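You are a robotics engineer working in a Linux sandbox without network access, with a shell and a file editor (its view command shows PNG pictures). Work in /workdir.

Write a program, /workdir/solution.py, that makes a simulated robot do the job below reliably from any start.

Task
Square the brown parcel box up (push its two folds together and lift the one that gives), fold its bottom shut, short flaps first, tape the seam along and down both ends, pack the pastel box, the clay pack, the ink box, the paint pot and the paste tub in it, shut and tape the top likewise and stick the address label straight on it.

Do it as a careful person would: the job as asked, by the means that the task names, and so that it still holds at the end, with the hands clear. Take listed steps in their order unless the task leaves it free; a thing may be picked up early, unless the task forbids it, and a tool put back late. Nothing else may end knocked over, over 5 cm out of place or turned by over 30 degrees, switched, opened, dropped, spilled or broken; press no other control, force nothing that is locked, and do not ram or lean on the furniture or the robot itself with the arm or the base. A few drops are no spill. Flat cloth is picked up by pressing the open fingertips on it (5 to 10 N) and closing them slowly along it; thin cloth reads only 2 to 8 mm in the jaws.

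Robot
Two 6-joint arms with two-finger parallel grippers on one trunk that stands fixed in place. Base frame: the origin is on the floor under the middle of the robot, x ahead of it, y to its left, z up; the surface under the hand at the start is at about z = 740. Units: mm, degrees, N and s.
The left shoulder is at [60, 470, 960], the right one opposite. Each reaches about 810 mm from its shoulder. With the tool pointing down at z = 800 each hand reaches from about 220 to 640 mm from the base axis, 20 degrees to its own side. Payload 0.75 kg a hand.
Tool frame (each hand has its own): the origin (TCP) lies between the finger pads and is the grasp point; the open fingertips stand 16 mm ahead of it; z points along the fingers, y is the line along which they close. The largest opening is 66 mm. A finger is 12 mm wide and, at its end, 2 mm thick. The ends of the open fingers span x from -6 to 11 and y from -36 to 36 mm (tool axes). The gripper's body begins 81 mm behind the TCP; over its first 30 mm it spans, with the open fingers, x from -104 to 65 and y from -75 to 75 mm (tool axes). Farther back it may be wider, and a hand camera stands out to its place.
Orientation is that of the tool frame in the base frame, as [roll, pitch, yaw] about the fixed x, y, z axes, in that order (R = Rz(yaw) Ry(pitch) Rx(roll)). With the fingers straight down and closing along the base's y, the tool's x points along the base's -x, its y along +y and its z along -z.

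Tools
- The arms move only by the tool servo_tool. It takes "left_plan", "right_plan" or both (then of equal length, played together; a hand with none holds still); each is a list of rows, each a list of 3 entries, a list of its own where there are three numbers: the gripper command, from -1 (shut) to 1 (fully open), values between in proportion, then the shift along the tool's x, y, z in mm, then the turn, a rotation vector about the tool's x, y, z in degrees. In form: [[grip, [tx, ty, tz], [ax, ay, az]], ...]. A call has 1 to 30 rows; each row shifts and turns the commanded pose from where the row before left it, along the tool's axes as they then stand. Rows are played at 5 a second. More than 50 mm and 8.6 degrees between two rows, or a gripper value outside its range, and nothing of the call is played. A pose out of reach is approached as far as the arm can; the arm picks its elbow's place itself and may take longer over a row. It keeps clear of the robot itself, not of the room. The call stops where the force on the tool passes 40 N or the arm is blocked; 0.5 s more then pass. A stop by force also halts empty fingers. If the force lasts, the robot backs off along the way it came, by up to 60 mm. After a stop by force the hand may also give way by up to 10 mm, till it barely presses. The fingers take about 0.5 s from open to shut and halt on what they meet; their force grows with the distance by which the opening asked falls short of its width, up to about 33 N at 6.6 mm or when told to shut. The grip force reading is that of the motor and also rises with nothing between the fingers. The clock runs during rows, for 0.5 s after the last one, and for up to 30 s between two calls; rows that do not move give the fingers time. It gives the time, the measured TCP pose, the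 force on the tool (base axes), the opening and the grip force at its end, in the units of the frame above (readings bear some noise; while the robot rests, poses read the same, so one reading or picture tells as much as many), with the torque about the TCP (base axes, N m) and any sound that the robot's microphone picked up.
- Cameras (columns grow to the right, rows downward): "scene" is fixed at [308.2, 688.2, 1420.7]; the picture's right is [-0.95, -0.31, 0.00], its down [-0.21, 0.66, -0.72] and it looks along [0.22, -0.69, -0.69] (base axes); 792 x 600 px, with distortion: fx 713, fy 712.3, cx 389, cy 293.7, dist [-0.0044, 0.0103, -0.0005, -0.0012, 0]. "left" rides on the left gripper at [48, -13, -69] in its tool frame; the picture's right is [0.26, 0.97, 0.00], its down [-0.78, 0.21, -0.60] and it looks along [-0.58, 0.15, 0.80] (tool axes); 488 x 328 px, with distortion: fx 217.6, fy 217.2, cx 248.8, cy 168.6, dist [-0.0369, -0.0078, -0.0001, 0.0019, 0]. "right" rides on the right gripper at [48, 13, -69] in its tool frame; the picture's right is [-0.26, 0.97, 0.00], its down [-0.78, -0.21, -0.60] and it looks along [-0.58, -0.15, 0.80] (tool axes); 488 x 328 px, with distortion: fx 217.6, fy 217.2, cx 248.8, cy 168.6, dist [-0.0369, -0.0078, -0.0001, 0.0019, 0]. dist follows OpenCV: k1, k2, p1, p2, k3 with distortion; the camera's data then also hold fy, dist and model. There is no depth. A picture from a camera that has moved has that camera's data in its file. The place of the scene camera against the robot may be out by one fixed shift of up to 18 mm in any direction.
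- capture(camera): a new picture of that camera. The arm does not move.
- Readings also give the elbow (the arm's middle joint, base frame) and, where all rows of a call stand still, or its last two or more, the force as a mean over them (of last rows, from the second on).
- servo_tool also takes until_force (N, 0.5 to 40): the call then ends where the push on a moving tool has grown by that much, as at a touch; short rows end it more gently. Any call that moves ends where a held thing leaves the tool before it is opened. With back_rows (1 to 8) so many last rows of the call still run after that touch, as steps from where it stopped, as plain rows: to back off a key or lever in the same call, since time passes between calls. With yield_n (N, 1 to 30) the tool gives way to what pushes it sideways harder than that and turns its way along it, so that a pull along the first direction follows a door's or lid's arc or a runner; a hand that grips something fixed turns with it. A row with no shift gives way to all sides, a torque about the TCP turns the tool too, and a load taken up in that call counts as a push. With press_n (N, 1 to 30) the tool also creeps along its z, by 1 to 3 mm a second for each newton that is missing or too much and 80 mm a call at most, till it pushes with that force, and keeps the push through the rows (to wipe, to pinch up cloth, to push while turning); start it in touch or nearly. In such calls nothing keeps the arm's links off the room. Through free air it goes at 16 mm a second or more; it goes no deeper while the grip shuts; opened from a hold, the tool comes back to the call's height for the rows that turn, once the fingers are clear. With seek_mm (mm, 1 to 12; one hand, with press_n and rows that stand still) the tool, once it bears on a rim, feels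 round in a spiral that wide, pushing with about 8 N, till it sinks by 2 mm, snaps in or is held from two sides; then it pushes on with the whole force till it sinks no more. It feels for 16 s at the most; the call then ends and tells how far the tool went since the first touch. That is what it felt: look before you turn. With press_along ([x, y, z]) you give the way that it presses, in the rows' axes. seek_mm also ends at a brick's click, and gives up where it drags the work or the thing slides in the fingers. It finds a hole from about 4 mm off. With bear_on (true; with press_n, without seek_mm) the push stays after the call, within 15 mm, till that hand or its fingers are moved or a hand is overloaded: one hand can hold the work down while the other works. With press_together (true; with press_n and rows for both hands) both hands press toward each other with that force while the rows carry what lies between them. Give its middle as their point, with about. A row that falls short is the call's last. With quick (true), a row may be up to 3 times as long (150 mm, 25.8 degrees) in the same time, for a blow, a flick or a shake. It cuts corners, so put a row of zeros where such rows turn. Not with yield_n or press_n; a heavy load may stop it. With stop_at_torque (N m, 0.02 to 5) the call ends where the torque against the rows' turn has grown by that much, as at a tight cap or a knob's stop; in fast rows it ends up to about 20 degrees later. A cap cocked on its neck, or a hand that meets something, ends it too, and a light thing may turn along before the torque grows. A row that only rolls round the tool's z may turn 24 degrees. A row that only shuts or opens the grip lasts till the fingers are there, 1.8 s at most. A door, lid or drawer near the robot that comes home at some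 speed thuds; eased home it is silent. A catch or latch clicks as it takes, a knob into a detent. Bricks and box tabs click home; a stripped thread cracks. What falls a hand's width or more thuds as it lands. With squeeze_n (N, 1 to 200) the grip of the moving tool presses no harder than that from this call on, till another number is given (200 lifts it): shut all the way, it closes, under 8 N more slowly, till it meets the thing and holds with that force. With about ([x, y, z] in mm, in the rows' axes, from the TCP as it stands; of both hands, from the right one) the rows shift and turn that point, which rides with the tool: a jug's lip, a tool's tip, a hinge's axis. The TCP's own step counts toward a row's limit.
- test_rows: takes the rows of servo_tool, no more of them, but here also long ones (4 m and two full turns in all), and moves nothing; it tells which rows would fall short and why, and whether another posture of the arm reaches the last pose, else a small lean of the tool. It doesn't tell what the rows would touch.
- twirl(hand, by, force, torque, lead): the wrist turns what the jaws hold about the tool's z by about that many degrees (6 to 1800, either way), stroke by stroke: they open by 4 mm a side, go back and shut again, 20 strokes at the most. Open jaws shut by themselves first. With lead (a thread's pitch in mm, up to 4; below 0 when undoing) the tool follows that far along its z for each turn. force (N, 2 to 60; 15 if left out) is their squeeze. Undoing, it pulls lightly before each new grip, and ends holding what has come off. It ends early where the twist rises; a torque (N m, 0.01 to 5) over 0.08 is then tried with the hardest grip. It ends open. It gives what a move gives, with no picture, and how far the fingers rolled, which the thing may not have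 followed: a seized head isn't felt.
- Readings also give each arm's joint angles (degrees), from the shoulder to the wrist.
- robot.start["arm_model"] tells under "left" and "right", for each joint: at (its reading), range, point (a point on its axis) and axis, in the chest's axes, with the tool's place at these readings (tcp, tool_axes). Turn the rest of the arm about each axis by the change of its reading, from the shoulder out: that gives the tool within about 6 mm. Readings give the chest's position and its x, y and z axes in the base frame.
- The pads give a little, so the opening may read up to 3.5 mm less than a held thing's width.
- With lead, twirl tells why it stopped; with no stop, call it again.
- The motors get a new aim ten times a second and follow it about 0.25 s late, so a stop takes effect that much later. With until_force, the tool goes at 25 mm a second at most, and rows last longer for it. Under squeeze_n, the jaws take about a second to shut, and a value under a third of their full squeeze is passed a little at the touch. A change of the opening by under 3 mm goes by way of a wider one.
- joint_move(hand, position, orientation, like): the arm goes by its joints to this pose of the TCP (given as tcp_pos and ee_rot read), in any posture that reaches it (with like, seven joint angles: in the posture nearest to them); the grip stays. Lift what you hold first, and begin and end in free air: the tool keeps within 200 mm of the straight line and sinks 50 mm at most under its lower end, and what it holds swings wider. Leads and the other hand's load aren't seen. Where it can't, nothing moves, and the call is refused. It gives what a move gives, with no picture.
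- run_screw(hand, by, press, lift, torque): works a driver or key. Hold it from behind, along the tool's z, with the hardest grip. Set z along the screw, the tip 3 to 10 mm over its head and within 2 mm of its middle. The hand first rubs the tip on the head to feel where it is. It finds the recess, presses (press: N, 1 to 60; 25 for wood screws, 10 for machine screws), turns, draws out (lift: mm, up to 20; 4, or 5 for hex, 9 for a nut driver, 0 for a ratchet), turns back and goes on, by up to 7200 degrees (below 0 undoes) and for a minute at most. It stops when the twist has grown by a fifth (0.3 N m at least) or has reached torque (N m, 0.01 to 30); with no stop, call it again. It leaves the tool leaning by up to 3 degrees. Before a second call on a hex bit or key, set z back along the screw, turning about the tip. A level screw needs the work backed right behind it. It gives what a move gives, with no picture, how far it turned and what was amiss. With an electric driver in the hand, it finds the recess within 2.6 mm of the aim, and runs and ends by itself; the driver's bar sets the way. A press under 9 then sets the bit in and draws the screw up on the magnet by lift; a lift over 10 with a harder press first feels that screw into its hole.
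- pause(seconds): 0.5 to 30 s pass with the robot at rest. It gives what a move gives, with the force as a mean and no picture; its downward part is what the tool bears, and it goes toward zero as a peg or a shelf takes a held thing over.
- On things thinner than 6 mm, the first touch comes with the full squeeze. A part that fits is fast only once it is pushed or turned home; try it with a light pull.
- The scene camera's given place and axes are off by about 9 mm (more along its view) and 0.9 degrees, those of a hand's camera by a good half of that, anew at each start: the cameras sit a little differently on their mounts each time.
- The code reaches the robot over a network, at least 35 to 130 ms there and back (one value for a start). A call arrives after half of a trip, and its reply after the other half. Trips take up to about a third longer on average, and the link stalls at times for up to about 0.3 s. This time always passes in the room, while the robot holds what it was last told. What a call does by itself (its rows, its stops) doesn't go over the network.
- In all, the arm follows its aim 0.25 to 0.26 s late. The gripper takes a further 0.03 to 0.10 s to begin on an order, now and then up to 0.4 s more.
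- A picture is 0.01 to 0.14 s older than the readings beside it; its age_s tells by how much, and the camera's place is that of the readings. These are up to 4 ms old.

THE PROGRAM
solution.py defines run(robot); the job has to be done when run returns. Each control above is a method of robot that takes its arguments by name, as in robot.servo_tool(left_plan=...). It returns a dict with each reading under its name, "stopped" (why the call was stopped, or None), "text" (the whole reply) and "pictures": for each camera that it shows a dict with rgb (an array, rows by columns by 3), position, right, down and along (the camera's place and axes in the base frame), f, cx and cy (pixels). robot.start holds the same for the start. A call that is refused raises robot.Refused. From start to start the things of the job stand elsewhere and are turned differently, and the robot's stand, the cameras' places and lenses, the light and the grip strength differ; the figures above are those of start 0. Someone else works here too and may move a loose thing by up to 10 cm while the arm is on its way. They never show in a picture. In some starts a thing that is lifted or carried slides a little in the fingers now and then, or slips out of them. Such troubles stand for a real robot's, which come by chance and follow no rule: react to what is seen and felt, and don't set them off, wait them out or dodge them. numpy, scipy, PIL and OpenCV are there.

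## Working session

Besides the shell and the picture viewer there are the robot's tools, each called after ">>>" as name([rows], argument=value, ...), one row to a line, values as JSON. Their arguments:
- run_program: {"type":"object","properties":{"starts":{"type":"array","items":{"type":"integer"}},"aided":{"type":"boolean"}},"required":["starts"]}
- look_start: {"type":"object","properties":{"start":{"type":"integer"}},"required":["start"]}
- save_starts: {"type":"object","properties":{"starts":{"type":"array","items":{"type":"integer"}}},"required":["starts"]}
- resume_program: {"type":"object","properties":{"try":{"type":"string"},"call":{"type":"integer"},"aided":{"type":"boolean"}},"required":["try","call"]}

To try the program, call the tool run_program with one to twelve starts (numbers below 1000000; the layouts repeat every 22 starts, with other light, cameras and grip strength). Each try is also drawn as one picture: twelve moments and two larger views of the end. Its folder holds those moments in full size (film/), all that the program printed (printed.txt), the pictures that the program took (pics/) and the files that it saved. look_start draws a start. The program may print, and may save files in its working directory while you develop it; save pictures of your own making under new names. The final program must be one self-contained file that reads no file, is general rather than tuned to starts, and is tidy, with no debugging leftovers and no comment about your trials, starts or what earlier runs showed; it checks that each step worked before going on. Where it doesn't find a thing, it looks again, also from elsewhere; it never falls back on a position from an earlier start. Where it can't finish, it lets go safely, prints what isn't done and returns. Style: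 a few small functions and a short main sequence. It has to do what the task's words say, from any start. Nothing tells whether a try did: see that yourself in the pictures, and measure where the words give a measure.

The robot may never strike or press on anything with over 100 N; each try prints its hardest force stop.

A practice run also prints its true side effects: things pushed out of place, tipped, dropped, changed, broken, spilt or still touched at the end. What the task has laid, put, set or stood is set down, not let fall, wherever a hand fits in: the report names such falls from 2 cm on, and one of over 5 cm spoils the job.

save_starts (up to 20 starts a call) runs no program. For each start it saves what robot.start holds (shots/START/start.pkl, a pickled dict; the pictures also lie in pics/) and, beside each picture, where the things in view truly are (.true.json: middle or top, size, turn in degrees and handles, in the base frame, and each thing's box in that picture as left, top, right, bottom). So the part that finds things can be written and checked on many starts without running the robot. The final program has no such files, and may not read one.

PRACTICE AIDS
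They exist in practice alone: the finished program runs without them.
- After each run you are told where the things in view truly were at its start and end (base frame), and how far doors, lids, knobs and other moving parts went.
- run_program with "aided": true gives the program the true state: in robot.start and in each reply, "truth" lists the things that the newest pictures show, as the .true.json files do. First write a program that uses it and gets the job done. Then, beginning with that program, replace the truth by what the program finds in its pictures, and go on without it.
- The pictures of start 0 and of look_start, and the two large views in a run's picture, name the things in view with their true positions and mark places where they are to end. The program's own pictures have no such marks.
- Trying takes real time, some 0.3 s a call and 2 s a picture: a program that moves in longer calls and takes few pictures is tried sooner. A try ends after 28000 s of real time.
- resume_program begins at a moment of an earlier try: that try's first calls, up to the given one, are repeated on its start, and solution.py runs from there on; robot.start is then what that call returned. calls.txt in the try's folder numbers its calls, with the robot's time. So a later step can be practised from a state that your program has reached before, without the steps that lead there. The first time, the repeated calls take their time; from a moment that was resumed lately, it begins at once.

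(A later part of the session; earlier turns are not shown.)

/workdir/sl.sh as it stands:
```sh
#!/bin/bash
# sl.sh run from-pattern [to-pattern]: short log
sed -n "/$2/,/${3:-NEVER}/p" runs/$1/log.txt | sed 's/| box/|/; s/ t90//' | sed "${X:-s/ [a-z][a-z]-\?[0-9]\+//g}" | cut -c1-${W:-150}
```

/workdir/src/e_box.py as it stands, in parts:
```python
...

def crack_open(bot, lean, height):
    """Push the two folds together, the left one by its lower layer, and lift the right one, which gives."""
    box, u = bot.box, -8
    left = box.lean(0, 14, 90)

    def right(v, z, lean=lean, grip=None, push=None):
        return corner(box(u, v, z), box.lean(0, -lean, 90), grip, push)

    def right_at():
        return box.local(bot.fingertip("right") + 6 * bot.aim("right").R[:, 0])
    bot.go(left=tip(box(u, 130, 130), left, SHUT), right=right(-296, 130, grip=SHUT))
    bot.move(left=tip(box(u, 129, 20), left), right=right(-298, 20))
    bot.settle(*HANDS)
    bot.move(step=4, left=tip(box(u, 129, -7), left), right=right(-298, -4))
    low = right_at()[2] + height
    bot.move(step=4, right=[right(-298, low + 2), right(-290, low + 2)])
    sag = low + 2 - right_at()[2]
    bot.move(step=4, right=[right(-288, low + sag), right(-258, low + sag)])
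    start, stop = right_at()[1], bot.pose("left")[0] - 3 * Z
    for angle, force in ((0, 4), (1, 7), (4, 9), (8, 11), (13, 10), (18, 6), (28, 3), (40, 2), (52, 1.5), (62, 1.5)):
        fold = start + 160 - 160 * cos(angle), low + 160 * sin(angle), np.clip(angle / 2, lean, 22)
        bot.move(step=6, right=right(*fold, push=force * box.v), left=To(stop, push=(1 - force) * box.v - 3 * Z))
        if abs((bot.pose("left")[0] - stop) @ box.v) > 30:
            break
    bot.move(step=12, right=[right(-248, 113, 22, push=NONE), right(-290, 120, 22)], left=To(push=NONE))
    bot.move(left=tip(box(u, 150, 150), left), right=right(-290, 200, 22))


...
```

>>> run_program(starts=[45,47,51,57,58,61,62,36], aided=true)

```text
start 45: the program ran to its end; ended at 474 s after 252 calls; force stops 0; side effects: none; picture: runs/095_start45/film.png
truly, at the start (base frame, mm): brown parcel box middle [467.0, 56.0, 742.0], turned -96.0 degrees; pastel box middle [410.0, 336.0, 757.0], turned 94.0 degrees; brown parcel box inside top [428.0, 60.0, 823.0], turned -96.0 degrees; clay pack middle [493.0, 296.0, 760.0], turned 94.0 degrees; ink box middle [573.0, 296.0, 773.0], turned 94.0 degrees; paint pot middle [486.0, 401.0, 769.0], turned -176.0 degrees; paste tub middle [567.0, 391.0, 764.0], turned -176.0 degrees; address label middle [705.0, -191.0, 815.0], turned -78.0 degrees; brown parcel box back bottom flap middle [364.0, -94.0, 751.0], turned to 0.0 degrees (shut 90.0, open 0.0); brown parcel box front bottom flap middle [382.0, 65.0, 742.0], turned to 0.0 degrees (shut 90.0, open 0.0); brown parcel box left bottom flap middle [389.0, 95.0, 748.0], turned to 0.0 degrees (shut 90.0, open 0.0); brown parcel box back wall middle [450.0, -103.0,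 751.0], turned to 178.0 degrees (shut 90.0, open 0.0); brown parcel box left wall middle [471.0, 86.0, 748.0], turned to 2.0 degrees (shut 90.0, open 0.0); goods tray middle [490.0, 341.0, 745.0], turned 94.0 degrees; brown parcel box back top flap middle [536.0, -113.0, 751.0], turned to 0.0 degrees (shut 90.0, open 0.0); brown parcel box front top flap middle [553.0, 46.0, 742.0], turned to 0.0 degrees (shut 90.0, open 0.0)
truly, at the end (base frame, mm): brown parcel box middle [454.0, -12.0, 866.0], turned 144.0 degrees; pastel box middle [410.0, 336.0, 757.0], turned 94.0 degrees; brown parcel box inside top [406.0, -78.0, 906.0], turned 144.0 degrees; clay pack middle [493.0, 296.0, 760.0], turned 94.0 degrees; ink box middle [573.0, 296.0, 773.0], turned 94.0 degrees; paint pot middle [486.0, 401.0, 769.0], turned -176.0 degrees; paste tub middle [567.0, 391.0, 764.0], turned -176.0 degrees; address label middle [705.0, -191.0, 815.0], turned -78.0 degrees; brown parcel box right wall middle [314.0, -11.0, 866.0], turned to 88.6 degrees (shut 90.0, open 0.0); brown parcel box right bottom flap middle [347.0, -36.0, 908.0], turned to 90.0 degrees (shut 90.0, open 0.0); brown parcel box front bottom flap middle [431.0, -45.0, 912.0], turned to 90.3 degrees (shut 90.0, open 0.0); brown parcel box right top flap middle [315.0, -11.0, 784.0], turned to 0.0 degrees (shut 90.0, open 0.0); red tape gun middle [539.0, -383.0, 769.0], turned -16.0 degrees; brown parcel box back bottom flap middle [379.0, -109.0, 912.0], turned to 90.1 degrees (shut 90.0, open 0.0); brown parcel box back wall middle [355.0, -142.0, 866.0], turned to 91.4 degrees (shut 90.0, open 0.0); brown parcel box left wall middle [495.0, -143.0, 866.0], turned to 88.6 degrees (shut 90.0, open 0.0)
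truly, parts that move: brown parcel box back bottom flap turns from 90 (shut) to 0 (open) degrees: 0 at the start, -10.4 to 90.3 on the way, 90.1 at the end; brown parcel box front bottom flap turns from 90 (shut) to 0 (open) degrees: 0 at the start, -4.3 to 90.3 on the way, 90.3 at the end; brown parcel box left bottom flap turns from 90 (shut) to 0 (open) degrees: 0 at the start, 0 to 114.9 on the way, 90 at the end; brown parcel box back wall turns from 90 (shut) to 0 (open) degrees: 178 at the start, 56.4 to 178 on the way, 91.4 at the end; brown parcel box left wall turns from 90 (shut) to 0 (open) degrees: 2 at the start, 2 to 123.6 on the way, 88.6 at the end; brown parcel box back top flap turns from 90 (shut) to 0 (open) degrees: 0 at the start, -3.3 to 2.6 on the way, -0.9 at the end; brown parcel box front top flap turns from 90 (shut) to 0 (open) degrees: 0 at the start, -1.6 to 2.4 on the way, 1.6 at the end; brown parcel box right top flap turns from 90 (shut) to 0 (open) degrees: -0 at the start, -0 to 0.1 on the way, 0 at the end
DONE 883s

start 47: the program ran to its end; ended at 444 s after 236 calls; force stops 0; side effects: pc carton front bottom is still touched; pc gun is still touched; picture: runs/095_start47/film.png
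truly, at the start (base frame, mm): brown parcel box middle [399.0, -77.0, 742.0], turned -96.0 degrees; pastel box middle [339.0, 301.0, 757.0], turned 79.0 degrees; brown parcel box inside top [360.0, -73.0, 823.0], turned -96.0 degrees; clay pack middle [409.0, 242.0, 760.0], turned 79.0 degrees; ink box middle [487.0, 222.0, 773.0], turned 79.0 degrees; paint pot middle [429.0, 345.0, 769.0], turned 169.0 degrees; paste tub middle [505.0, 315.0, 764.0], turned 169.0 degrees; address label middle [617.0, -337.0, 815.0], turned -100.0 degrees; brown parcel box left bottom flap middle [320.0, -39.0, 748.0], turned to 0.0 degrees (shut 90.0, open 0.0); brown parcel box front bottom flap middle [313.0, -68.0, 742.0], turned to 0.0 degrees (shut 90.0, open 0.0); brown parcel box left wall middle [402.0, -47.0, 748.0], turned to 2.0 degrees (shut 90.0, open 0.0); brown parcel box back bottom flap middle [297.0, -227.0, 751.0], turned to 0.0 degrees (shut 90.0, open 0.0); brown parcel box back wall middle [383.0, -236.0, 751.0], turned to 178.0 degrees (shut 90.0, open 0.0); brown parcel box left top flap middle [484.0, -55.0, 748.0], turned to 0.0 degrees (shut 90.0, open 0.0); brown parcel box front top flap middle [485.0, -85.0, 742.0], turned to 0.0 degrees (shut 90.0, open 0.0); brown parcel box back top flap middle [469.0, -245.0, 751.0], turned to 0.0 degrees (shut 90.0, open 0.0)
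truly, at the end (base frame, mm): brown parcel box middle [456.0, -25.0, 866.0], turned 145.0 degrees; pastel box middle [339.0, 301.0, 757.0], turned 79.0 degrees; brown parcel box inside top [409.0, -92.0, 906.0], turned 145.0 degrees; clay pack middle [409.0, 242.0, 760.0], turned 79.0 degrees; ink box middle [487.0, 222.0, 773.0], turned 79.0 degrees; paint pot middle [429.0, 345.0, 769.0], turned 169.0 degrees; paste tub middle [505.0, 315.0, 764.0], turned 169.0 degrees; brown parcel box front bottom flap middle [433.0, -59.0, 912.0], turned to 90.3 degrees (shut 90.0, open 0.0); brown parcel box right bottom flap middle [350.0, -51.0, 908.0], turned to 90.0 degrees (shut 90.0, open 0.0); red tape gun middle [246.0, 17.0, 1038.0], turned -47.0 degrees; brown parcel box back bottom flap middle [384.0, -125.0, 912.0], turned to 89.9 degrees (shut 90.0, open 0.0); brown parcel box left bottom flap middle [467.0, -132.0, 908.0], turned to 90.0 degrees (shut 90.0, open 0.0); brown parcel box right wall middle [317.0, -28.0, 866.0], turned to 89.1 degrees (shut 90.0, open 0.0); brown parcel box front top flap middle [456.0, -26.0, 780.0], turned to 0.8 degrees (shut 90.0, open 0.0); brown parcel box back wall middle [361.0, -158.0, 866.0], turned to 90.9 degrees (shut 90.0, open 0.0); brown parcel box left wall middle [500.0, -156.0, 866.0], turned to 89.1 degrees (shut 90.0, open 0.0)
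truly, parts that move: brown parcel box left bottom flap turns from 90 (shut) to 0 (open) degrees: 0 at the start, 0 to 113.8 on the way, 90 at the end; brown parcel box front bottom flap turns from 90 (shut) to 0 (open) degrees: 0 at the start, -4.1 to 90.3 on the way, 90.3 at the end; brown parcel box left wall turns from 90 (shut) to 0 (open) degrees: 2 at the start, 2 to 124.1 on the way, 89.1 at the end; brown parcel box back bottom flap turns from 90 (shut) to 0 (open) degrees: 0 at the start, -10.1 to 90.3 on the way, 89.9 at the end; brown parcel box back wall turns from 90 (shut) to 0 (open) degrees: 178 at the start, 55.9 to 178 on the way, 90.9 at the end; brown parcel box left top flap turns from 90 (shut) to 0 (open) degrees: 0 at the start, 0 to 0.2 on the way, 0.1 at the end; brown parcel box front top flap turns from 90 (shut) to 0 (open) degrees: 0 at the start, -3.4 to 0.8 on the way, 0.8 at the end; brown parcel box back top flap turns from 90 (shut) to 0 (open) degrees: 0 at the start, -3.3 to 3.4 on the way, 1.2 at the end
EXC tape_bottom SystemError('watchdog')

start 51: the program ran to its end; ended at 524 s after 301 calls; force stops 0; side effects: pc carton back bottom is still touched; pc carton front bottom is still touched; pc gun is still touched; picture: runs/095_start51/film.png
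truly, at the start (base frame, mm): brown parcel box middle [480.0, -32.0, 742.0], turned -86.0 degrees; pastel box middle [655.0, 228.0, 757.0], turned -121.0 degrees; brown parcel box inside top [440.0, -35.0, 823.0], turned -86.0 degrees; clay pack middle [610.0, 309.0, 760.0], turned -121.0 degrees; ink box middle [544.0, 354.0, 773.0], turned -121.0 degrees; paint pot middle [555.0, 219.0, 769.0], turned -31.0 degrees; paste tub middle [495.0, 273.0, 764.0], turned -31.0 degrees; address label middle [721.0, -197.0, 815.0], turned -86.0 degrees; brown parcel box left bottom flap middle [395.0, -8.0, 748.0], turned to 0.0 degrees (shut 90.0, open 0.0); brown parcel box front bottom flap middle [393.0, -39.0, 742.0], turned to 0.0 degrees (shut 90.0, open 0.0); brown parcel box back bottom flap middle [405.0, -198.0, 751.0], turned to 0.0 degrees (shut 90.0, open 0.0); brown parcel box left wall middle [477.0, -2.0, 748.0], turned to 2.0 degrees (shut 90.0, open 0.0); brown parcel box back wall middle [492.0, -192.0, 751.0], turned to 178.0 degrees (shut 90.0, open 0.0); brown parcel box left top flap middle [560.0, 4.0, 748.0], turned to 0.0 degrees (shut 90.0, open 0.0); brown parcel box front top flap middle [566.0, -26.0, 742.0], turned to 0.0 degrees (shut 90.0, open 0.0); brown parcel box back top flap middle [578.0, -185.0, 751.0], turned to 0.0 degrees (shut 90.0, open 0.0)
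truly, at the end (base frame, mm): brown parcel box middle [459.0, -18.0, 866.0], turned 146.0 degrees; pastel box middle [655.0, 230.0, 757.0], turned -121.0 degrees; brown parcel box inside top [414.0, -86.0, 906.0], turned 146.0 degrees; clay pack middle [610.0, 310.0, 760.0], turned -121.0 degrees; ink box middle [544.0, 355.0, 773.0], turned -121.0 degrees; paint pot middle [556.0, 220.0, 769.0], turned -31.0 degrees; paste tub middle [495.0, 274.0, 764.0], turned -31.0 degrees; address label middle [721.0, -197.0, 815.0], turned -86.0 degrees; brown parcel box right bottom flap middle [353.0, -47.0, 908.0], turned to 90.0 degrees (shut 90.0, open 0.0); brown parcel box back bottom flap middle [389.0, -119.0, 912.0], turned to 90.3 degrees (shut 90.0, open 0.0); brown parcel box front bottom flap middle [437.0, -52.0, 912.0], turned to 90.3 degrees (shut 90.0, open 0.0); red tape gun middle [376.0, -231.0, 1126.0], turned -57.0 degrees; brown parcel box right wall middle [320.0, -24.0, 866.0], turned to 88.8 degrees (shut 90.0, open 0.0); brown parcel box back wall middle [366.0, -153.0, 866.0], turned to 91.2 degrees (shut 90.0, open 0.0); brown parcel box left bottom flap middle [472.0, -124.0, 908.0], turned to 90.0 degrees (shut 90.0, open 0.0); brown parcel box left wall middle [506.0, -148.0, 866.0], turned to 88.8 degrees (shut 90.0, open 0.0)
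truly, parts that move: brown parcel box left bottom flap turns from 90 (shut) to 0 (open) degrees: 0 at the start, 0 to 114.5 on the way, 90 at the end; brown parcel box front bottom flap turns from 90 (shut) to 0 (open) degrees: 0 at the start, -4.2 to 90.3 on the way, 90.3 at the end; brown parcel box back bottom flap turns from 90 (shut) to 0 (open) degrees: 0 at the start, -11 to 90.3 on the way, 90.3 at the end; brown parcel box left wall turns from 90 (shut) to 0 (open) degrees: 2 at the start, 2 to 125.3 on the way, 88.8 at the end; brown parcel box back wall turns from 90 (shut) to 0 (open) degrees: 178 at the start, 54.7 to 178 on the way, 91.2 at the end; brown parcel box left top flap turns from 90 (shut) to 0 (open) degrees: 0 at the start, 0 to 5.4 on the way, 0.9 at the end; brown parcel box front top flap turns from 90 (shut) to 0 (open) degrees: 0 at the start, -0.9 to 2.6 on the way, 0.1 at the end; brown parcel box back top flap turns from 90 (shut) to 0 (open) degrees: 0 at the start, -4.8 to 2 on the way, 0.5 at the end
Letting go to look again: stopped in row 5 (right hand): the arm was blocked (hand on something outside); the commanded pose is now the measured one.
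Letting go to look again: the tape does not catch on the box.
Letting go to look again: the tape does not catch on the box.
Letting go to look again: the tape does not catch on the box.
Letting go to look again: the tape does not catch on the box.
EXC tape_bottom SystemError('watchdog')

start 57: the program ran to its end; ended at 554 s after 297 calls; force stops 0; side effects: none; picture: runs/095_start57/film.png
truly, at the start (base frame, mm): brown parcel box middle [465.0, -25.0, 742.0], turned -90.0 degrees; pastel box middle [453.0, 247.0, 757.0], turned 123.0 degrees; brown parcel box inside top [425.0, -25.0, 823.0], turned -90.0 degrees; clay pack middle [544.0, 252.0, 760.0], turned 123.0 degrees; ink box middle [614.0, 291.0, 773.0], turned 123.0 degrees; paint pot middle [488.0, 341.0, 769.0], turned -147.0 degrees; paste tub middle [563.0, 371.0, 764.0], turned -147.0 degrees; address label middle [679.0, -180.0, 815.0], turned -90.0 degrees; brown parcel box front bottom flap middle [379.0, -25.0, 742.0], turned to 0.0 degrees (shut 90.0, open 0.0); brown parcel box back bottom flap middle [379.0, -185.0, 751.0], turned to 0.0 degrees (shut 90.0, open 0.0); brown parcel box left bottom flap middle [383.0, 5.0, 748.0], turned to 0.0 degrees (shut 90.0, open 0.0); goods tray middle [520.0, 290.0, 745.0], turned 123.0 degrees; brown parcel box left wall middle [465.0, 5.0, 748.0], turned to 2.0 degrees (shut 90.0, open 0.0); brown parcel box back wall middle [465.0, -185.0, 751.0], turned to 178.0 degrees (shut 90.0, open 0.0); brown parcel box left top flap middle [547.0, 5.0, 748.0], turned to 0.0 degrees (shut 90.0, open 0.0); brown parcel box front top flap middle [551.0, -25.0, 742.0], turned to 0.0 degrees (shut 90.0, open 0.0)
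truly, at the end (base frame, mm): brown parcel box middle [446.0, -4.0, 866.0], turned 148.0 degrees; pastel box middle [452.0, 248.0, 757.0], turned 122.0 degrees; brown parcel box inside top [402.0, -73.0, 906.0], turned 148.0 degrees; clay pack middle [544.0, 253.0, 760.0], turned 122.0 degrees; ink box middle [614.0, 291.0, 773.0], turned 122.0 degrees; paint pot middle [488.0, 342.0, 769.0], turned -148.0 degrees; paste tub middle [563.0, 372.0, 764.0], turned -148.0 degrees; address label middle [679.0, -180.0, 815.0], turned -90.0 degrees; brown parcel box right wall middle [308.0, -13.0, 866.0], turned to 90.0 degrees (shut 90.0, open 0.0); brown parcel box right bottom flap middle [342.0, -34.0, 908.0], turned to 90.0 degrees (shut 90.0, open 0.0); brown parcel box front bottom flap middle [424.0, -38.0, 912.0], turned to 90.3 degrees (shut 90.0, open 0.0); brown parcel box right top flap middle [308.0, -13.0, 784.0], turned to 0.2 degrees (shut 90.0, open 0.0); red tape gun middle [498.0, -391.0, 769.0], turned 0.0 degrees; brown parcel box back bottom flap middle [380.0, -107.0, 912.0], turned to 90.0 degrees (shut 90.0, open 0.0); brown parcel box back wall middle [359.0, -142.0, 866.0], turned to 90.0 degrees (shut 90.0, open 0.0); brown parcel box front top flap middle [446.0, -4.0, 780.0], turned to 1.4 degrees (shut 90.0, open 0.0)
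truly, parts that move: brown parcel box front bottom flap turns from 90 (shut) to 0 (open) degrees: 0 at the start, -3.8 to 90.3 on the way, 90.3 at the end; brown parcel box back bottom flap turns from 90 (shut) to 0 (open) degrees: 0 at the start, -10.8 to 90.3 on the way, 90 at the end; brown parcel box left bottom flap turns from 90 (shut) to 0 (open) degrees: 0 at the start, 0 to 115.5 on the way, 90 at the end; brown parcel box left wall turns from 90 (shut) to 0 (open) degrees: 2 at the start, 2 to 125 on the way, 90 at the end; brown parcel box back wall turns from 90 (shut) to 0 (open) degrees: 178 at the start, 55 to 178 on the way, 90 at the end; brown parcel box left top flap turns from 90 (shut) to 0 (open) degrees: 0 at the start, 0 to 0.3 on the way, 0.1 at the end; brown parcel box front top flap turns from 90 (shut) to 0 (open) degrees: 0 at the start, -0.7 to 3.8 on the way, 1.4 at the end; brown parcel box back top flap turns from 90 (shut) to 0 (open) degrees: 0 at the start, -4.1 to 1.7 on the way, 0.3 at the end
Letting go to look again: stopped in row 5 (right hand): the arm was blocked (hand on something outside); the commanded pose is now the measured one.
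DONE 945s

start 58: the program ran to its end; ended at 503 s after 258 calls; force stops 0; side effects: pc carton front bottom is still touched; pc gun is still touched; picture: runs/095_start58/film.png
truly, at the start (base frame, mm): brown parcel box middle [465.0, 25.0, 742.0], turned -90.0 degrees; pastel box middle [519.0, 267.0, 757.0], turned 114.0 degrees; brown parcel box inside top [425.0, 25.0, 823.0], turned -90.0 degrees; clay pack middle [610.0, 259.0, 760.0], turned 114.0 degrees; ink box middle [685.0, 287.0, 773.0], turned 114.0 degrees; paint pot middle [568.0, 355.0, 769.0], turned -156.0 degrees; paste tub middle [647.0, 374.0, 764.0], turned -156.0 degrees; address label middle [679.0, -130.0, 815.0], turned -90.0 degrees; brown parcel box back bottom flap middle [379.0, -135.0, 751.0], turned to 0.0 degrees (shut 90.0, open 0.0); brown parcel box front bottom flap middle [379.0, 25.0, 742.0], turned to 0.0 degrees (shut 90.0, open 0.0); brown parcel box left bottom flap middle [383.0, 55.0, 748.0], turned to 0.0 degrees (shut 90.0, open 0.0); brown parcel box back wall middle [465.0, -135.0, 751.0], turned to 178.0 degrees (shut 90.0, open 0.0); brown parcel box left wall middle [465.0, 55.0, 748.0], turned to 2.0 degrees (shut 90.0, open 0.0); brown parcel box back top flap middle [551.0, -135.0, 751.0], turned to 0.0 degrees (shut 90.0, open 0.0); brown parcel box front top flap middle [551.0, 25.0, 742.0], turned to 0.0 degrees (shut 90.0, open 0.0); brown parcel box left top flap middle [547.0, 55.0, 748.0], turned to 0.0 degrees (shut 90.0, open 0.0)
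truly, at the end (base frame, mm): brown parcel box middle [458.0, -20.0, 866.0], turned 145.0 degrees; pastel box middle [520.0, 275.0, 757.0], turned 113.0 degrees; brown parcel box inside top [411.0, -86.0, 906.0], turned 145.0 degrees; clay pack middle [611.0, 265.0, 760.0], turned 113.0 degrees; ink box middle [687.0, 291.0, 773.0], turned 113.0 degrees; paint pot middle [571.0, 362.0, 769.0], turned -157.0 degrees; paste tub middle [650.0, 379.0, 764.0], turned -157.0 degrees; address label middle [679.0, -130.0, 815.0], turned -90.0 degrees; brown parcel box front bottom flap middle [435.0, -53.0, 912.0], turned to 90.3 degrees (shut 90.0, open 0.0); brown parcel box right bottom flap middle [352.0, -45.0, 908.0], turned to 90.0 degrees (shut 90.0, open 0.0); red tape gun middle [213.0, 45.0, 981.0], turned -34.0 degrees; brown parcel box back bottom flap middle [386.0, -119.0, 912.0], turned to 90.0 degrees (shut 90.0, open 0.0); brown parcel box right wall middle [319.0, -21.0, 866.0], turned to 89.3 degrees (shut 90.0, open 0.0); brown parcel box front top flap middle [458.0, -21.0, 780.0], turned to 1.5 degrees (shut 90.0, open 0.0); brown parcel box back wall middle [362.0, -152.0, 867.0], turned to 90.7 degrees (shut 90.0, open 0.0); brown parcel box right top flap middle [319.0, -21.0, 784.0], turned to 0.2 degrees (shut 90.0, open 0.0)
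truly, parts that move: brown parcel box back bottom flap turns from 90 (shut) to 0 (open) degrees: 0 at the start, -10.5 to 90.3 on the way, 90 at the end; brown parcel box front bottom flap turns from 90 (shut) to 0 (open) degrees: 0 at the start, -4.8 to 90.3 on the way, 90.3 at the end; brown parcel box left bottom flap turns from 90 (shut) to 0 (open) degrees: 0 at the start, 0 to 110.7 on the way, 90 at the end; brown parcel box back wall turns from 90 (shut) to 0 (open) degrees: 178 at the start, 54.3 to 178 on the way, 90.7 at the end; brown parcel box left wall turns from 90 (shut) to 0 (open) degrees: 2 at the start, 2 to 125.7 on the way, 89.3 at the end; brown parcel box back top flap turns from 90 (shut) to 0 (open) degrees: 0 at the start, -2.3 to 2.5 on the way, -0.7 at the end; brown parcel box front top flap turns from 90 (shut) to 0 (open) degrees: 0 at the start, -1.7 to 3.6 on the way, 1.5 at the end; brown parcel box left top flap turns from 90 (shut) to 0 (open) degrees: 0 at the start, 0 to 1 on the way, 0.1 at the end
Letting go to look again: the tape did not sound like one piece.
EXC tape_bottom SystemError('watchdog')

start 61: the program ran to its end; ended at 546 s after 289 calls; force stops 0; side effects: pc carton front bottom is still touched; pc gun is still touched; picture: runs/095_start61/film.png
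truly, at the start (base frame, mm): brown parcel box middle [421.0, -75.0, 742.0], turned -108.0 degrees; pastel box middle [516.0, 298.0, 757.0], turned -80.0 degrees; brown parcel box inside top [384.0, -63.0, 823.0], turned -108.0 degrees; clay pack middle [429.0, 328.0, 760.0], turned -80.0 degrees; ink box middle [349.0, 320.0, 773.0], turned -80.0 degrees; paint pot middle [447.0, 225.0, 769.0], turned 10.0 degrees; paste tub middle [366.0, 226.0, 764.0], turned 10.0 degrees; address label middle [623.0, -315.0, 815.0], turned -120.0 degrees; brown parcel box back bottom flap middle [290.0, -201.0, 751.0], turned to 0.0 degrees (shut 90.0, open 0.0); brown parcel box front bottom flap middle [339.0, -48.0, 742.0], turned to 0.0 degrees (shut 90.0, open 0.0); brown parcel box left bottom flap middle [352.0, -21.0, 748.0], turned to 0.0 degrees (shut 90.0, open 0.0); brown parcel box back wall middle [372.0, -227.0, 751.0], turned to 178.0 degrees (shut 90.0, open 0.0); goods tray middle [437.0, 284.0, 745.0], turned -80.0 degrees; brown parcel box left wall middle [431.0, -46.0, 748.0], turned to 2.0 degrees (shut 90.0, open 0.0); brown parcel box right bottom flap middle [284.0, -230.0, 745.0], turned to -0.0 degrees (shut 90.0, open 0.0); brown parcel box right wall middle [363.0, -256.0, 745.0], turned to 2.0 degrees (shut 90.0, open 0.0)
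truly, at the end (base frame, mm): brown parcel box middle [455.0, -6.0, 866.0], turned 145.0 degrees; pastel box middle [516.0, 298.0, 757.0], turned -80.0 degrees; brown parcel box inside top [408.0, -73.0, 906.0], turned 145.0 degrees; clay pack middle [429.0, 328.0, 760.0], turned -80.0 degrees; ink box middle [349.0, 320.0, 773.0], turned -80.0 degrees; paint pot middle [447.0, 225.0, 769.0], turned 10.0 degrees; paste tub middle [366.0, 226.0, 764.0], turned 10.0 degrees; address label middle [623.0, -315.0, 815.0], turned -120.0 degrees; brown parcel box front bottom flap middle [432.0, -39.0, 912.0], turned to 90.3 degrees (shut 90.0, open 0.0); brown parcel box right bottom flap middle [349.0, -32.0, 908.0], turned to 90.0 degrees (shut 90.0, open 0.0); red tape gun middle [365.0, -38.0, 1073.0], turned -36.0 degrees; brown parcel box back bottom flap middle [383.0, -106.0, 912.0], turned to 90.3 degrees (shut 90.0, open 0.0); brown parcel box left bottom flap middle [466.0, -113.0, 908.0], turned to 90.0 degrees (shut 90.0, open 0.0); brown parcel box right wall middle [315.0, -9.0, 866.0], turned to 89.1 degrees (shut 90.0, open 0.0); brown parcel box back wall middle [359.0, -139.0, 866.0], turned to 90.9 degrees (shut 90.0, open 0.0); brown parcel box left wall middle [499.0, -137.0, 866.0], turned to 89.1 degrees (shut 90.0, open 0.0)
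truly, parts that move: brown parcel box back bottom flap turns from 90 (shut) to 0 (open) degrees: 0 at the start, -9.6 to 90.3 on the way, 90.3 at the end; brown parcel box front bottom flap turns from 90 (shut) to 0 (open) degrees: 0 at the start, -4.1 to 90.3 on the way, 90.3 at the end; brown parcel box left bottom flap turns from 90 (shut) to 0 (open) degrees: 0 at the start, -0.4 to 116.2 on the way, 90 at the end; brown parcel box back wall turns from 90 (shut) to 0 (open) degrees: 178 at the start, 55.5 to 178 on the way, 90.9 at the end; brown parcel box left wall turns from 90 (shut) to 0 (open) degrees: 2 at the start, 2 to 124.5 on the way, 89.1 at the end; brown parcel box right bottom flap turns from 90 (shut) to 0 (open) degrees: -0 at the start, -0.6 to 107.6 on the way, 90 at the end; brown parcel box right wall turns from 90 (shut) to 0 (open) degrees: 2 at the start, 2 to 124.5 on the way, 89.1 at the end; brown parcel box right top flap turns from 90 (shut) to 0 (open) degrees: -0 at the start, -0 to -0 on the way, -0 at the end
Letting go to look again: the tape did not sound like one piece.
EXC tape_bottom SystemError('watchdog')

start 62: the program ran to its end; ended at 478 s after 244 calls; force stops 0; side effects: none; picture: runs/095_start62/film.png
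truly, at the start (base frame, mm): brown parcel box middle [451.0, -59.0, 742.0], turned -93.0 degrees; pastel box middle [621.0, 242.0, 757.0], turned -120.0 degrees; brown parcel box inside top [412.0, -56.0, 823.0], turned -93.0 degrees; clay pack middle [575.0, 321.0, 760.0], turned -120.0 degrees; ink box middle [508.0, 365.0, 773.0], turned -120.0 degrees; paint pot middle [522.0, 230.0, 769.0], turned -30.0 degrees; paste tub middle [460.0, 283.0, 764.0], turned -30.0 degrees; address label middle [694.0, -255.0, 815.0], turned -102.0 degrees; brown parcel box front bottom flap middle [365.0, -54.0, 742.0], turned to 0.0 degrees (shut 90.0, open 0.0); brown parcel box left bottom flap middle [371.0, -24.0, 748.0], turned to 0.0 degrees (shut 90.0, open 0.0); brown parcel box back bottom flap middle [356.0, -213.0, 751.0], turned to 0.0 degrees (shut 90.0, open 0.0); brown parcel box left wall middle [453.0, -29.0, 748.0], turned to 2.0 degrees (shut 90.0, open 0.0); brown parcel box back wall middle [442.0, -218.0, 751.0], turned to 178.0 degrees (shut 90.0, open 0.0); goods tray middle [552.0, 282.0, 745.0], turned -120.0 degrees; brown parcel box left top flap middle [535.0, -34.0, 748.0], turned to 0.0 degrees (shut 90.0, open 0.0); brown parcel box front top flap middle [538.0, -64.0, 742.0], turned to 0.0 degrees (shut 90.0, open 0.0)
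truly, at the end (base frame, mm): brown parcel box middle [457.0, -13.0, 866.0], turned 145.0 degrees; pastel box middle [621.0, 242.0, 757.0], turned -120.0 degrees; brown parcel box inside top [410.0, -80.0, 906.0], turned 145.0 degrees; clay pack middle [575.0, 321.0, 760.0], turned -120.0 degrees; ink box middle [508.0, 365.0, 773.0], turned -120.0 degrees; paste tub middle [460.0, 283.0, 764.0], turned -30.0 degrees; address label middle [694.0, -255.0, 815.0], turned -102.0 degrees; red tape gun middle [494.0, -489.0, 769.0], turned -13.0 degrees; teal t-shirt middle [674.0, -670.0, 775.0]; brown parcel box right wall middle [318.0, -15.0, 866.0], turned to 89.1 degrees (shut 90.0, open 0.0); brown parcel box right bottom flap middle [351.0, -38.0, 908.0], turned to 90.0 degrees (shut 90.0, open 0.0); goods tray middle [552.0, 282.0, 745.0], turned -120.0 degrees; brown parcel box left top flap middle [500.0, -144.0, 784.0], turned to 0.1 degrees (shut 90.0, open 0.0); brown parcel box back top flap middle [361.0, -146.0, 780.0], turned to -0.9 degrees (shut 90.0, open 0.0); brown parcel box front bottom flap middle [434.0, -46.0, 912.0], turned to 90.3 degrees (shut 90.0, open 0.0); brown parcel box left wall middle [500.0, -144.0, 866.0], turned to 89.1 degrees (shut 90.0, open 0.0)
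truly, parts that move: brown parcel box front bottom flap turns from 90 (shut) to 0 (open) degrees: 0 at the start, -4.3 to 90.3 on the way, 90.3 at the end; brown parcel box left bottom flap turns from 90 (shut) to 0 (open) degrees: 0 at the start, 0 to 114.5 on the way, 90 at the end; brown parcel box back bottom flap turns from 90 (shut) to 0 (open) degrees: 0 at the start, -10.3 to 90.3 on the way, 90 at the end; brown parcel box left wall turns from 90 (shut) to 0 (open) degrees: 2 at the start, 2 to 123.4 on the way, 89.1 at the end; brown parcel box back wall turns from 90 (shut) to 0 (open) degrees: 178 at the start, 56.6 to 178 on the way, 90.9 at the end; brown parcel box left top flap turns from 90 (shut) to 0 (open) degrees: 0 at the start, 0 to 0.2 on the way, 0.1 at the end; brown parcel box front top flap turns from 90 (shut) to 0 (open) degrees: 0 at the start, -2 to 2.8 on the way, 1.8 at the end; brown parcel box back top flap turns from 90 (shut) to 0 (open) degrees: 0 at the start, -4 to 3 on the way, -0.9 at the end
EXC tape_bottom SystemError('watchdog')

start 36: the program ran to its end; ended at 636 s after 342 calls; force stops 0; side effects: none; picture: runs/095_start36/film.png
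truly, at the start (base frame, mm): brown parcel box middle [465.0, 25.0, 742.0], turned -90.0 degrees; pastel box middle [519.0, 267.0, 757.0], turned 114.0 degrees; brown parcel box inside top [425.0, 25.0, 823.0], turned -90.0 degrees; clay pack middle [610.0, 259.0, 760.0], turned 114.0 degrees; ink box middle [685.0, 287.0, 773.0], turned 114.0 degrees; paint pot middle [568.0, 355.0, 769.0], turned -156.0 degrees; paste tub middle [647.0, 374.0, 764.0], turned -156.0 degrees; address label middle [679.0, -130.0, 815.0], turned -90.0 degrees; brown parcel box back bottom flap middle [379.0, -135.0, 751.0], turned to 0.0 degrees (shut 90.0, open 0.0); brown parcel box back wall middle [465.0, -135.0, 751.0], turned to 178.0 degrees (shut 90.0, open 0.0); brown parcel box front bottom flap middle [379.0, 25.0, 742.0], turned to 0.0 degrees (shut 90.0, open 0.0); brown parcel box left bottom flap middle [383.0, 55.0, 748.0], turned to 0.0 degrees (shut 90.0, open 0.0); brown parcel box left wall middle [465.0, 55.0, 748.0], turned to 2.0 degrees (shut 90.0, open 0.0); brown parcel box back top flap middle [551.0, -135.0, 751.0], turned to 0.0 degrees (shut 90.0, open 0.0); goods tray middle [592.0, 300.0, 745.0], turned 114.0 degrees; brown parcel box front top flap middle [551.0, 25.0, 742.0], turned to 0.0 degrees (shut 90.0, open 0.0)
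truly, at the end (base frame, mm): brown parcel box middle [460.0, -37.0, 866.0], turned 145.0 degrees; pastel box middle [525.0, 294.0, 757.0], turned 111.0 degrees; brown parcel box inside top [412.0, -103.0, 906.0], turned 145.0 degrees; clay pack middle [615.0, 281.0, 760.0], turned 110.0 degrees; ink box middle [692.0, 303.0, 773.0], turned 109.0 degrees; paint pot middle [578.0, 377.0, 769.0], turned -159.0 degrees; paste tub middle [659.0, 391.0, 764.0], turned -160.0 degrees; address label middle [679.0, -130.0, 815.0], turned -90.0 degrees; brown parcel box right bottom flap middle [311.0, -30.0, 949.0], turned to -0.6 degrees (shut 90.0, open 0.0); brown parcel box back bottom flap middle [345.0, -154.0, 953.0], turned to -0.7 degrees (shut 90.0, open 0.0); brown parcel box front bottom flap middle [460.0, -36.0, 953.0], turned to -0.9 degrees (shut 90.0, open 0.0); brown parcel box left bottom flap middle [493.0, -160.0, 949.0], turned to 0.3 degrees (shut 90.0, open 0.0); brown parcel box right wall middle [312.0, -30.0, 866.0], turned to 80.9 degrees (shut 90.0, open 0.0); brown parcel box back wall middle [345.0, -154.0, 866.0], turned to 99.1 degrees (shut 90.0, open 0.0); brown parcel box left wall middle [493.0, -161.0, 866.0], turned to 80.9 degrees (shut 90.0, open 0.0); brown parcel box right top flap middle [312.0, -30.0, 784.0], turned to 0.2 degrees (shut 90.0, open 0.0)
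truly, parts that move: brown parcel box back bottom flap turns from 90 (shut) to 0 (open) degrees: 0 at the start, -11.2 to 3.7 on the way, -0.7 at the end; brown parcel box back wall turns from 90 (shut) to 0 (open) degrees: 178 at the start, 60.6 to 178 on the way, 99.1 at the end; brown parcel box front bottom flap turns from 90 (shut) to 0 (open) degrees: 0 at the start, -5 to 1.4 on the way, -0.9 at the end; brown parcel box left bottom flap turns from 90 (shut) to 0 (open) degrees: 0 at the start, 0 to 0.4 on the way, 0.3 at the end; brown parcel box left wall turns from 90 (shut) to 0 (open) degrees: 2 at the start, 2 to 119.4 on the way, 80.9 at the end; brown parcel box back top flap turns from 90 (shut) to 0 (open) degrees: 0 at the start, -2.1 to 0.5 on the way, -1.1 at the end; brown parcel box front top flap turns from 90 (shut) to 0 (open) degrees: 0 at the start, -0.1 to 1.1 on the way, 1.1 at the end; brown parcel box right wall turns from 90 (shut) to 0 (open) degrees: 2 at the start, 2 to 89.9 on the way, 80.9 at the end
EXC square_up SystemError('watchdog')
```

```bash
cd /workdir; nproc; uptime; ps aux --sort=-%cpu | head -4 | cut -c1-150; for s in 45 47 51 57 58 61 62 36; do echo "$s: $(grep -c 'crack_open:10 ' runs/095_start$s/log.txt) $(grep '^==' runs/095_start$s/log.txt | cut -c4-30 | awk '{printf "%s %s ", $2,$4}') $(grep 'fit LYING' runs/095_start$s/log.txt | sed 's/.*x\[\(.*\)\] err.*/\1/' | awk '{printf "%.0f ",$4}')"; done; X='s/ t0//' W=170 ./sl.sh 095_start36 "== open_up" | grep -v "look:\|release\|let_go\|slide_flat" | sed 's/crack_open//; s/ w0.[0-9]//g' | head -44
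```

```text
2
 15:48:46 up  3:21,  0 users,  load average: 0.15, 0.10, 0.09
USER       PID %CPU %MEM    VSZ   RSS TTY      STAT START   TIME COMMAND
root       440  0.5  0.0      0     0 ?        I    12:27   1:01 [kdamond.0]
root         1  0.4  0.3  67392 14680 ?        S<Ll 12:27   0:59 /process_api --firecracker-init --addr 0.0.0.0:2024 --max-ws-buffer-size 32768 --bloc
45: 4 #0 0 #20 50 #39 97 #123 337 #141 389 #158 441 #181 533 [-0. 0.3  1 2 12 13 57 56 
47: 4 #0 0 #23 54 #41 101 #123 344 #141 394 #158 444 #182 536  1 2 12 13 56 56 
51: 4 #0 0 #20 48 #39 90 #109 286 #128 335 #146 384 #170 471  1 1 12 13 58 58 
57: 6 #0 0 #20 46 #38 88 #166 422 #184 467 #202 522 #225 635 [0.3 0.6  1 2 1 2 12 12 57 56 
58: 4 #0 0 #20 51 #20 51 #82 252 #100 302 #117 353 #141 445  -0 0 13 14 58 58 
61: 4 #0 0 #20 48 #38 90 #120 312 #138 357 #156 405 #179 486  2 2 11 12 58 58 
62: 4 #0 0 #20 50 #39 95 #124 340 #142 392 #160 444 #184 541  1 2 13 14 57 56 
36: 18 #0 0 #20 46 #20 46 #308 890 #327 949  1 2 2 2 2 3 1 2 2 2 1 2 1 2 1 2 10 10 52 51 
== open_up #20 real 46
#21 :10 t43 l:[460 130 892] e[-1 -2 4] F[-5 3 0] r:[447 -231 897] e[0 1 2] F[-4 -1 0]
#22 :10 t45 l:[459 160 873] e[1 -2 3] F[-5 3 0] r:[457 -257 873] e[1 1 2] F[-5 -2 -1]
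#23 :11 t47 l:[458 161 764] e[0 -1 4] F[0 0 2] r:[457 -258 762] e[1 1 1] F[0 1 2]
#24 :12 t48 l:[458 162 760] e[0 0 0] F[1 0 2] r:[455 -259 761] e[0 1 0] F[0 0 1]
#25 :13 t50 l:[458 162 740] e[0 1 7] F[-12 10 18] r:[454 -258 739] e[-2 1 3] F[-3 -2 6]
#26 :15 t51 r:[456 -250 746] e[0 1 2] F[-4 -2 1]
#27 :17 t53 r:[460 -229 742] e[5 -10 2] F[-4 -6 2]
#28 :21 t54 r:[456 -227 743] e[0 2 1] F[4 -2 -3] l:[471 165 741] e[4 1 3] F[-4 8 8]
#29 :21 t55 r:[454 -226 746] e[-1 2 1] F[5 -8 -4] l:[472 165 741] e[5 1 3] F[-4 11 7]
#30 :21 t56 r:[456 -226 753] e[0 2 0] F[3 -12 -2] l:[472 165 741] e[5 1 3] F[-5 16 8]
#31 :21 t57 r:[456 -225 765] e[1 2 1] F[0 -18 -2] l:[472 165 741] e[6 1 3] F[-4 19 8]
#32 :21 t58 r:[457 -224 779] e[2 1 1] F[0 -17 -2] l:[473 165 741] e[6 1 3] F[-3 17 8]
#33 :21 t60 r:[458 -222 793] e[2 -1 2] F[5 -7 -3] l:[473 165 741] e[6 1 3] F[-2 8 12]
#34 :21 t61 r:[458 -216 819] e[3 -6 1] F[4 -6 -1] l:[473 166 741] e[7 2 3] F[-4 5 11]
#35 :21 t63 r:[465 -206 850] e[9 -14 3] F[0 -9 0] l:[474 168 741] e[8 4 3] F[-4 6 12]
#36 :21 t65 r:[475 -195 875] e[18 -27 5] F[1 -12 2] l:[476 171 741] e[9 7 3] F[-2 5 12]
#37 :21 t66 r:[485 -188 890] e[29 -43 5] F[-4 -19 7] l:[476 171 741] e[9 7 3] F[-2 5 11]
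#38 :24 t69 r:[455 -251 863] e[0 1 1] F[4 1 -2] l:[476 171 741] e[9 7 3] F[-2 4 4]
#39 :25 t70 l:[459 183 892] e[1 0 2] F[-1 0 -2] r:[454 -254 942] e[-1 -2 0] F[1 0 -3]
 fit LYING_BOX #43 left ok q0.48 n131 s30 x[472.5 49.9 -1. 1.2] err[7.5 24.9 -1. -0.8] 0.1s
 fit LYING_BOX #44 right ok q0.52 n116 s31 x[471.5 51.6 -1.3 2.1] err[6.5 26.6 -1.3 0.1] 0.1s
#45 :10 t88 l:[467 156 903] e[0 -2 2] F[-4 3 0] r:[458 -218 901] e[0 0 1] F[-5 -1 0]
#46 :10 t91 l:[466 180 874] e[-1 -1 4] F[-5 3 0] r:[457 -239 874] e[-1 0 2] F[-4 -1 0]
#47 :11 t92 l:[467 182 763] e[1 1 3] F[0 0 2] r:[456 -239 765] e[-1 2 3] F[1 1 1]
#48 :12 t93 l:[467 182 758] e[1 1 -2] F[-5 2 1] r:[458 -241 762] e[1 0 0] F[-4 -3 2]
#49 :12 t94 l:[464 182 758] e[-2 1 -2] F[2 -2 -2]
#50 :13 t96 l:[465 182 741] e[-1 1 8] F[-13 11 24] r:[459 -240 742] e[2 0 4] F[-10 -6 15]
#51 :15 t98 r:[457 -231 747] e[0 2 0] F[-3 -1 1]
#52 :17 t100 r:[465 -213 744] e[7 -12 -2] F[-4 -8 3]
#53 :21 t101 r:[459 -210 745] e[1 2 -1] F[4 -4 -4] l:[469 182 741] e[2 0 3] F[5 1 2]
#54 :21 t102 r:[457 -210 748] e[0 2 0] F[4 -8 -4] l:[468 181 741] e[2 0 3] F[2 8 1]
#55 :21 t103 r:[459 -210 756] e[2 2 -1] F[6 -10 -3] l:[468 181 741] e[2 0 4] F[1 12 -1]
#56 :21 t104 r:[459 -209 767] e[1 1 -2] F[0 -17 -3] l:[468 181 742] e[2 0 4] F[2 15 -1]
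#57 :21 t105 r:[463 -208 783] e[5 0 1] F[-1 -17 -2] l:[468 181 742] e[2 0 4] F[0 14 -3]
#58 :21 t106 r:[464 -207 797] e[6 -3 1] F[0 -10 -3] l:[468 181 741] e[2 0 3] F[2 6 1]
#59 :21 t107 r:[465 -202 821] e[7 -8 1] F[0 -7 -3] l:[466 182 741] e[0 1 3] F[-1 3 0]
#60 :21 t109 r:[472 -194 849] e[13 -18 1] F[-1 -10 -1] l:[466 183 741] e[0 1 3] F[2 2 1]
#61 :21 t111 r:[482 -182 876] e[22 -30 4] F[-1 -12 2] l:[467 185 741] e[1 4 3] F[0 4 4]
#62 :21 t113 r:[491 -168 891] e[31 -40 4] F[-4 -18 6] l:[471 192 741] e[5 11 3] F[0 5 4]
#63 :24 t116 r:[457 -233 863] e[0 -1 0] F[4 1 -3] l:[465 182 741] e[-1 0 4] F[1 0 -1]
#64 :25 t117 l:[466 199 891] e[-1 -2 1] F[0 -1 -3] r:[459 -234 944] e[1 -2 2] F[0 1 -3]
 fit LYING_BOX #68 left ok q0.52 n125 s34 x[462.7 61.5 -4.3 1.5] err[-2.3 36.5 -4.3 -0.5] 0.1s
 fit LYING_BOX #69 right ok q0.53 n116 s32 x[462.6 62.2 -4.7 2.4] err[-2.4 37.2 -4.7 0.4] 0.1s
```

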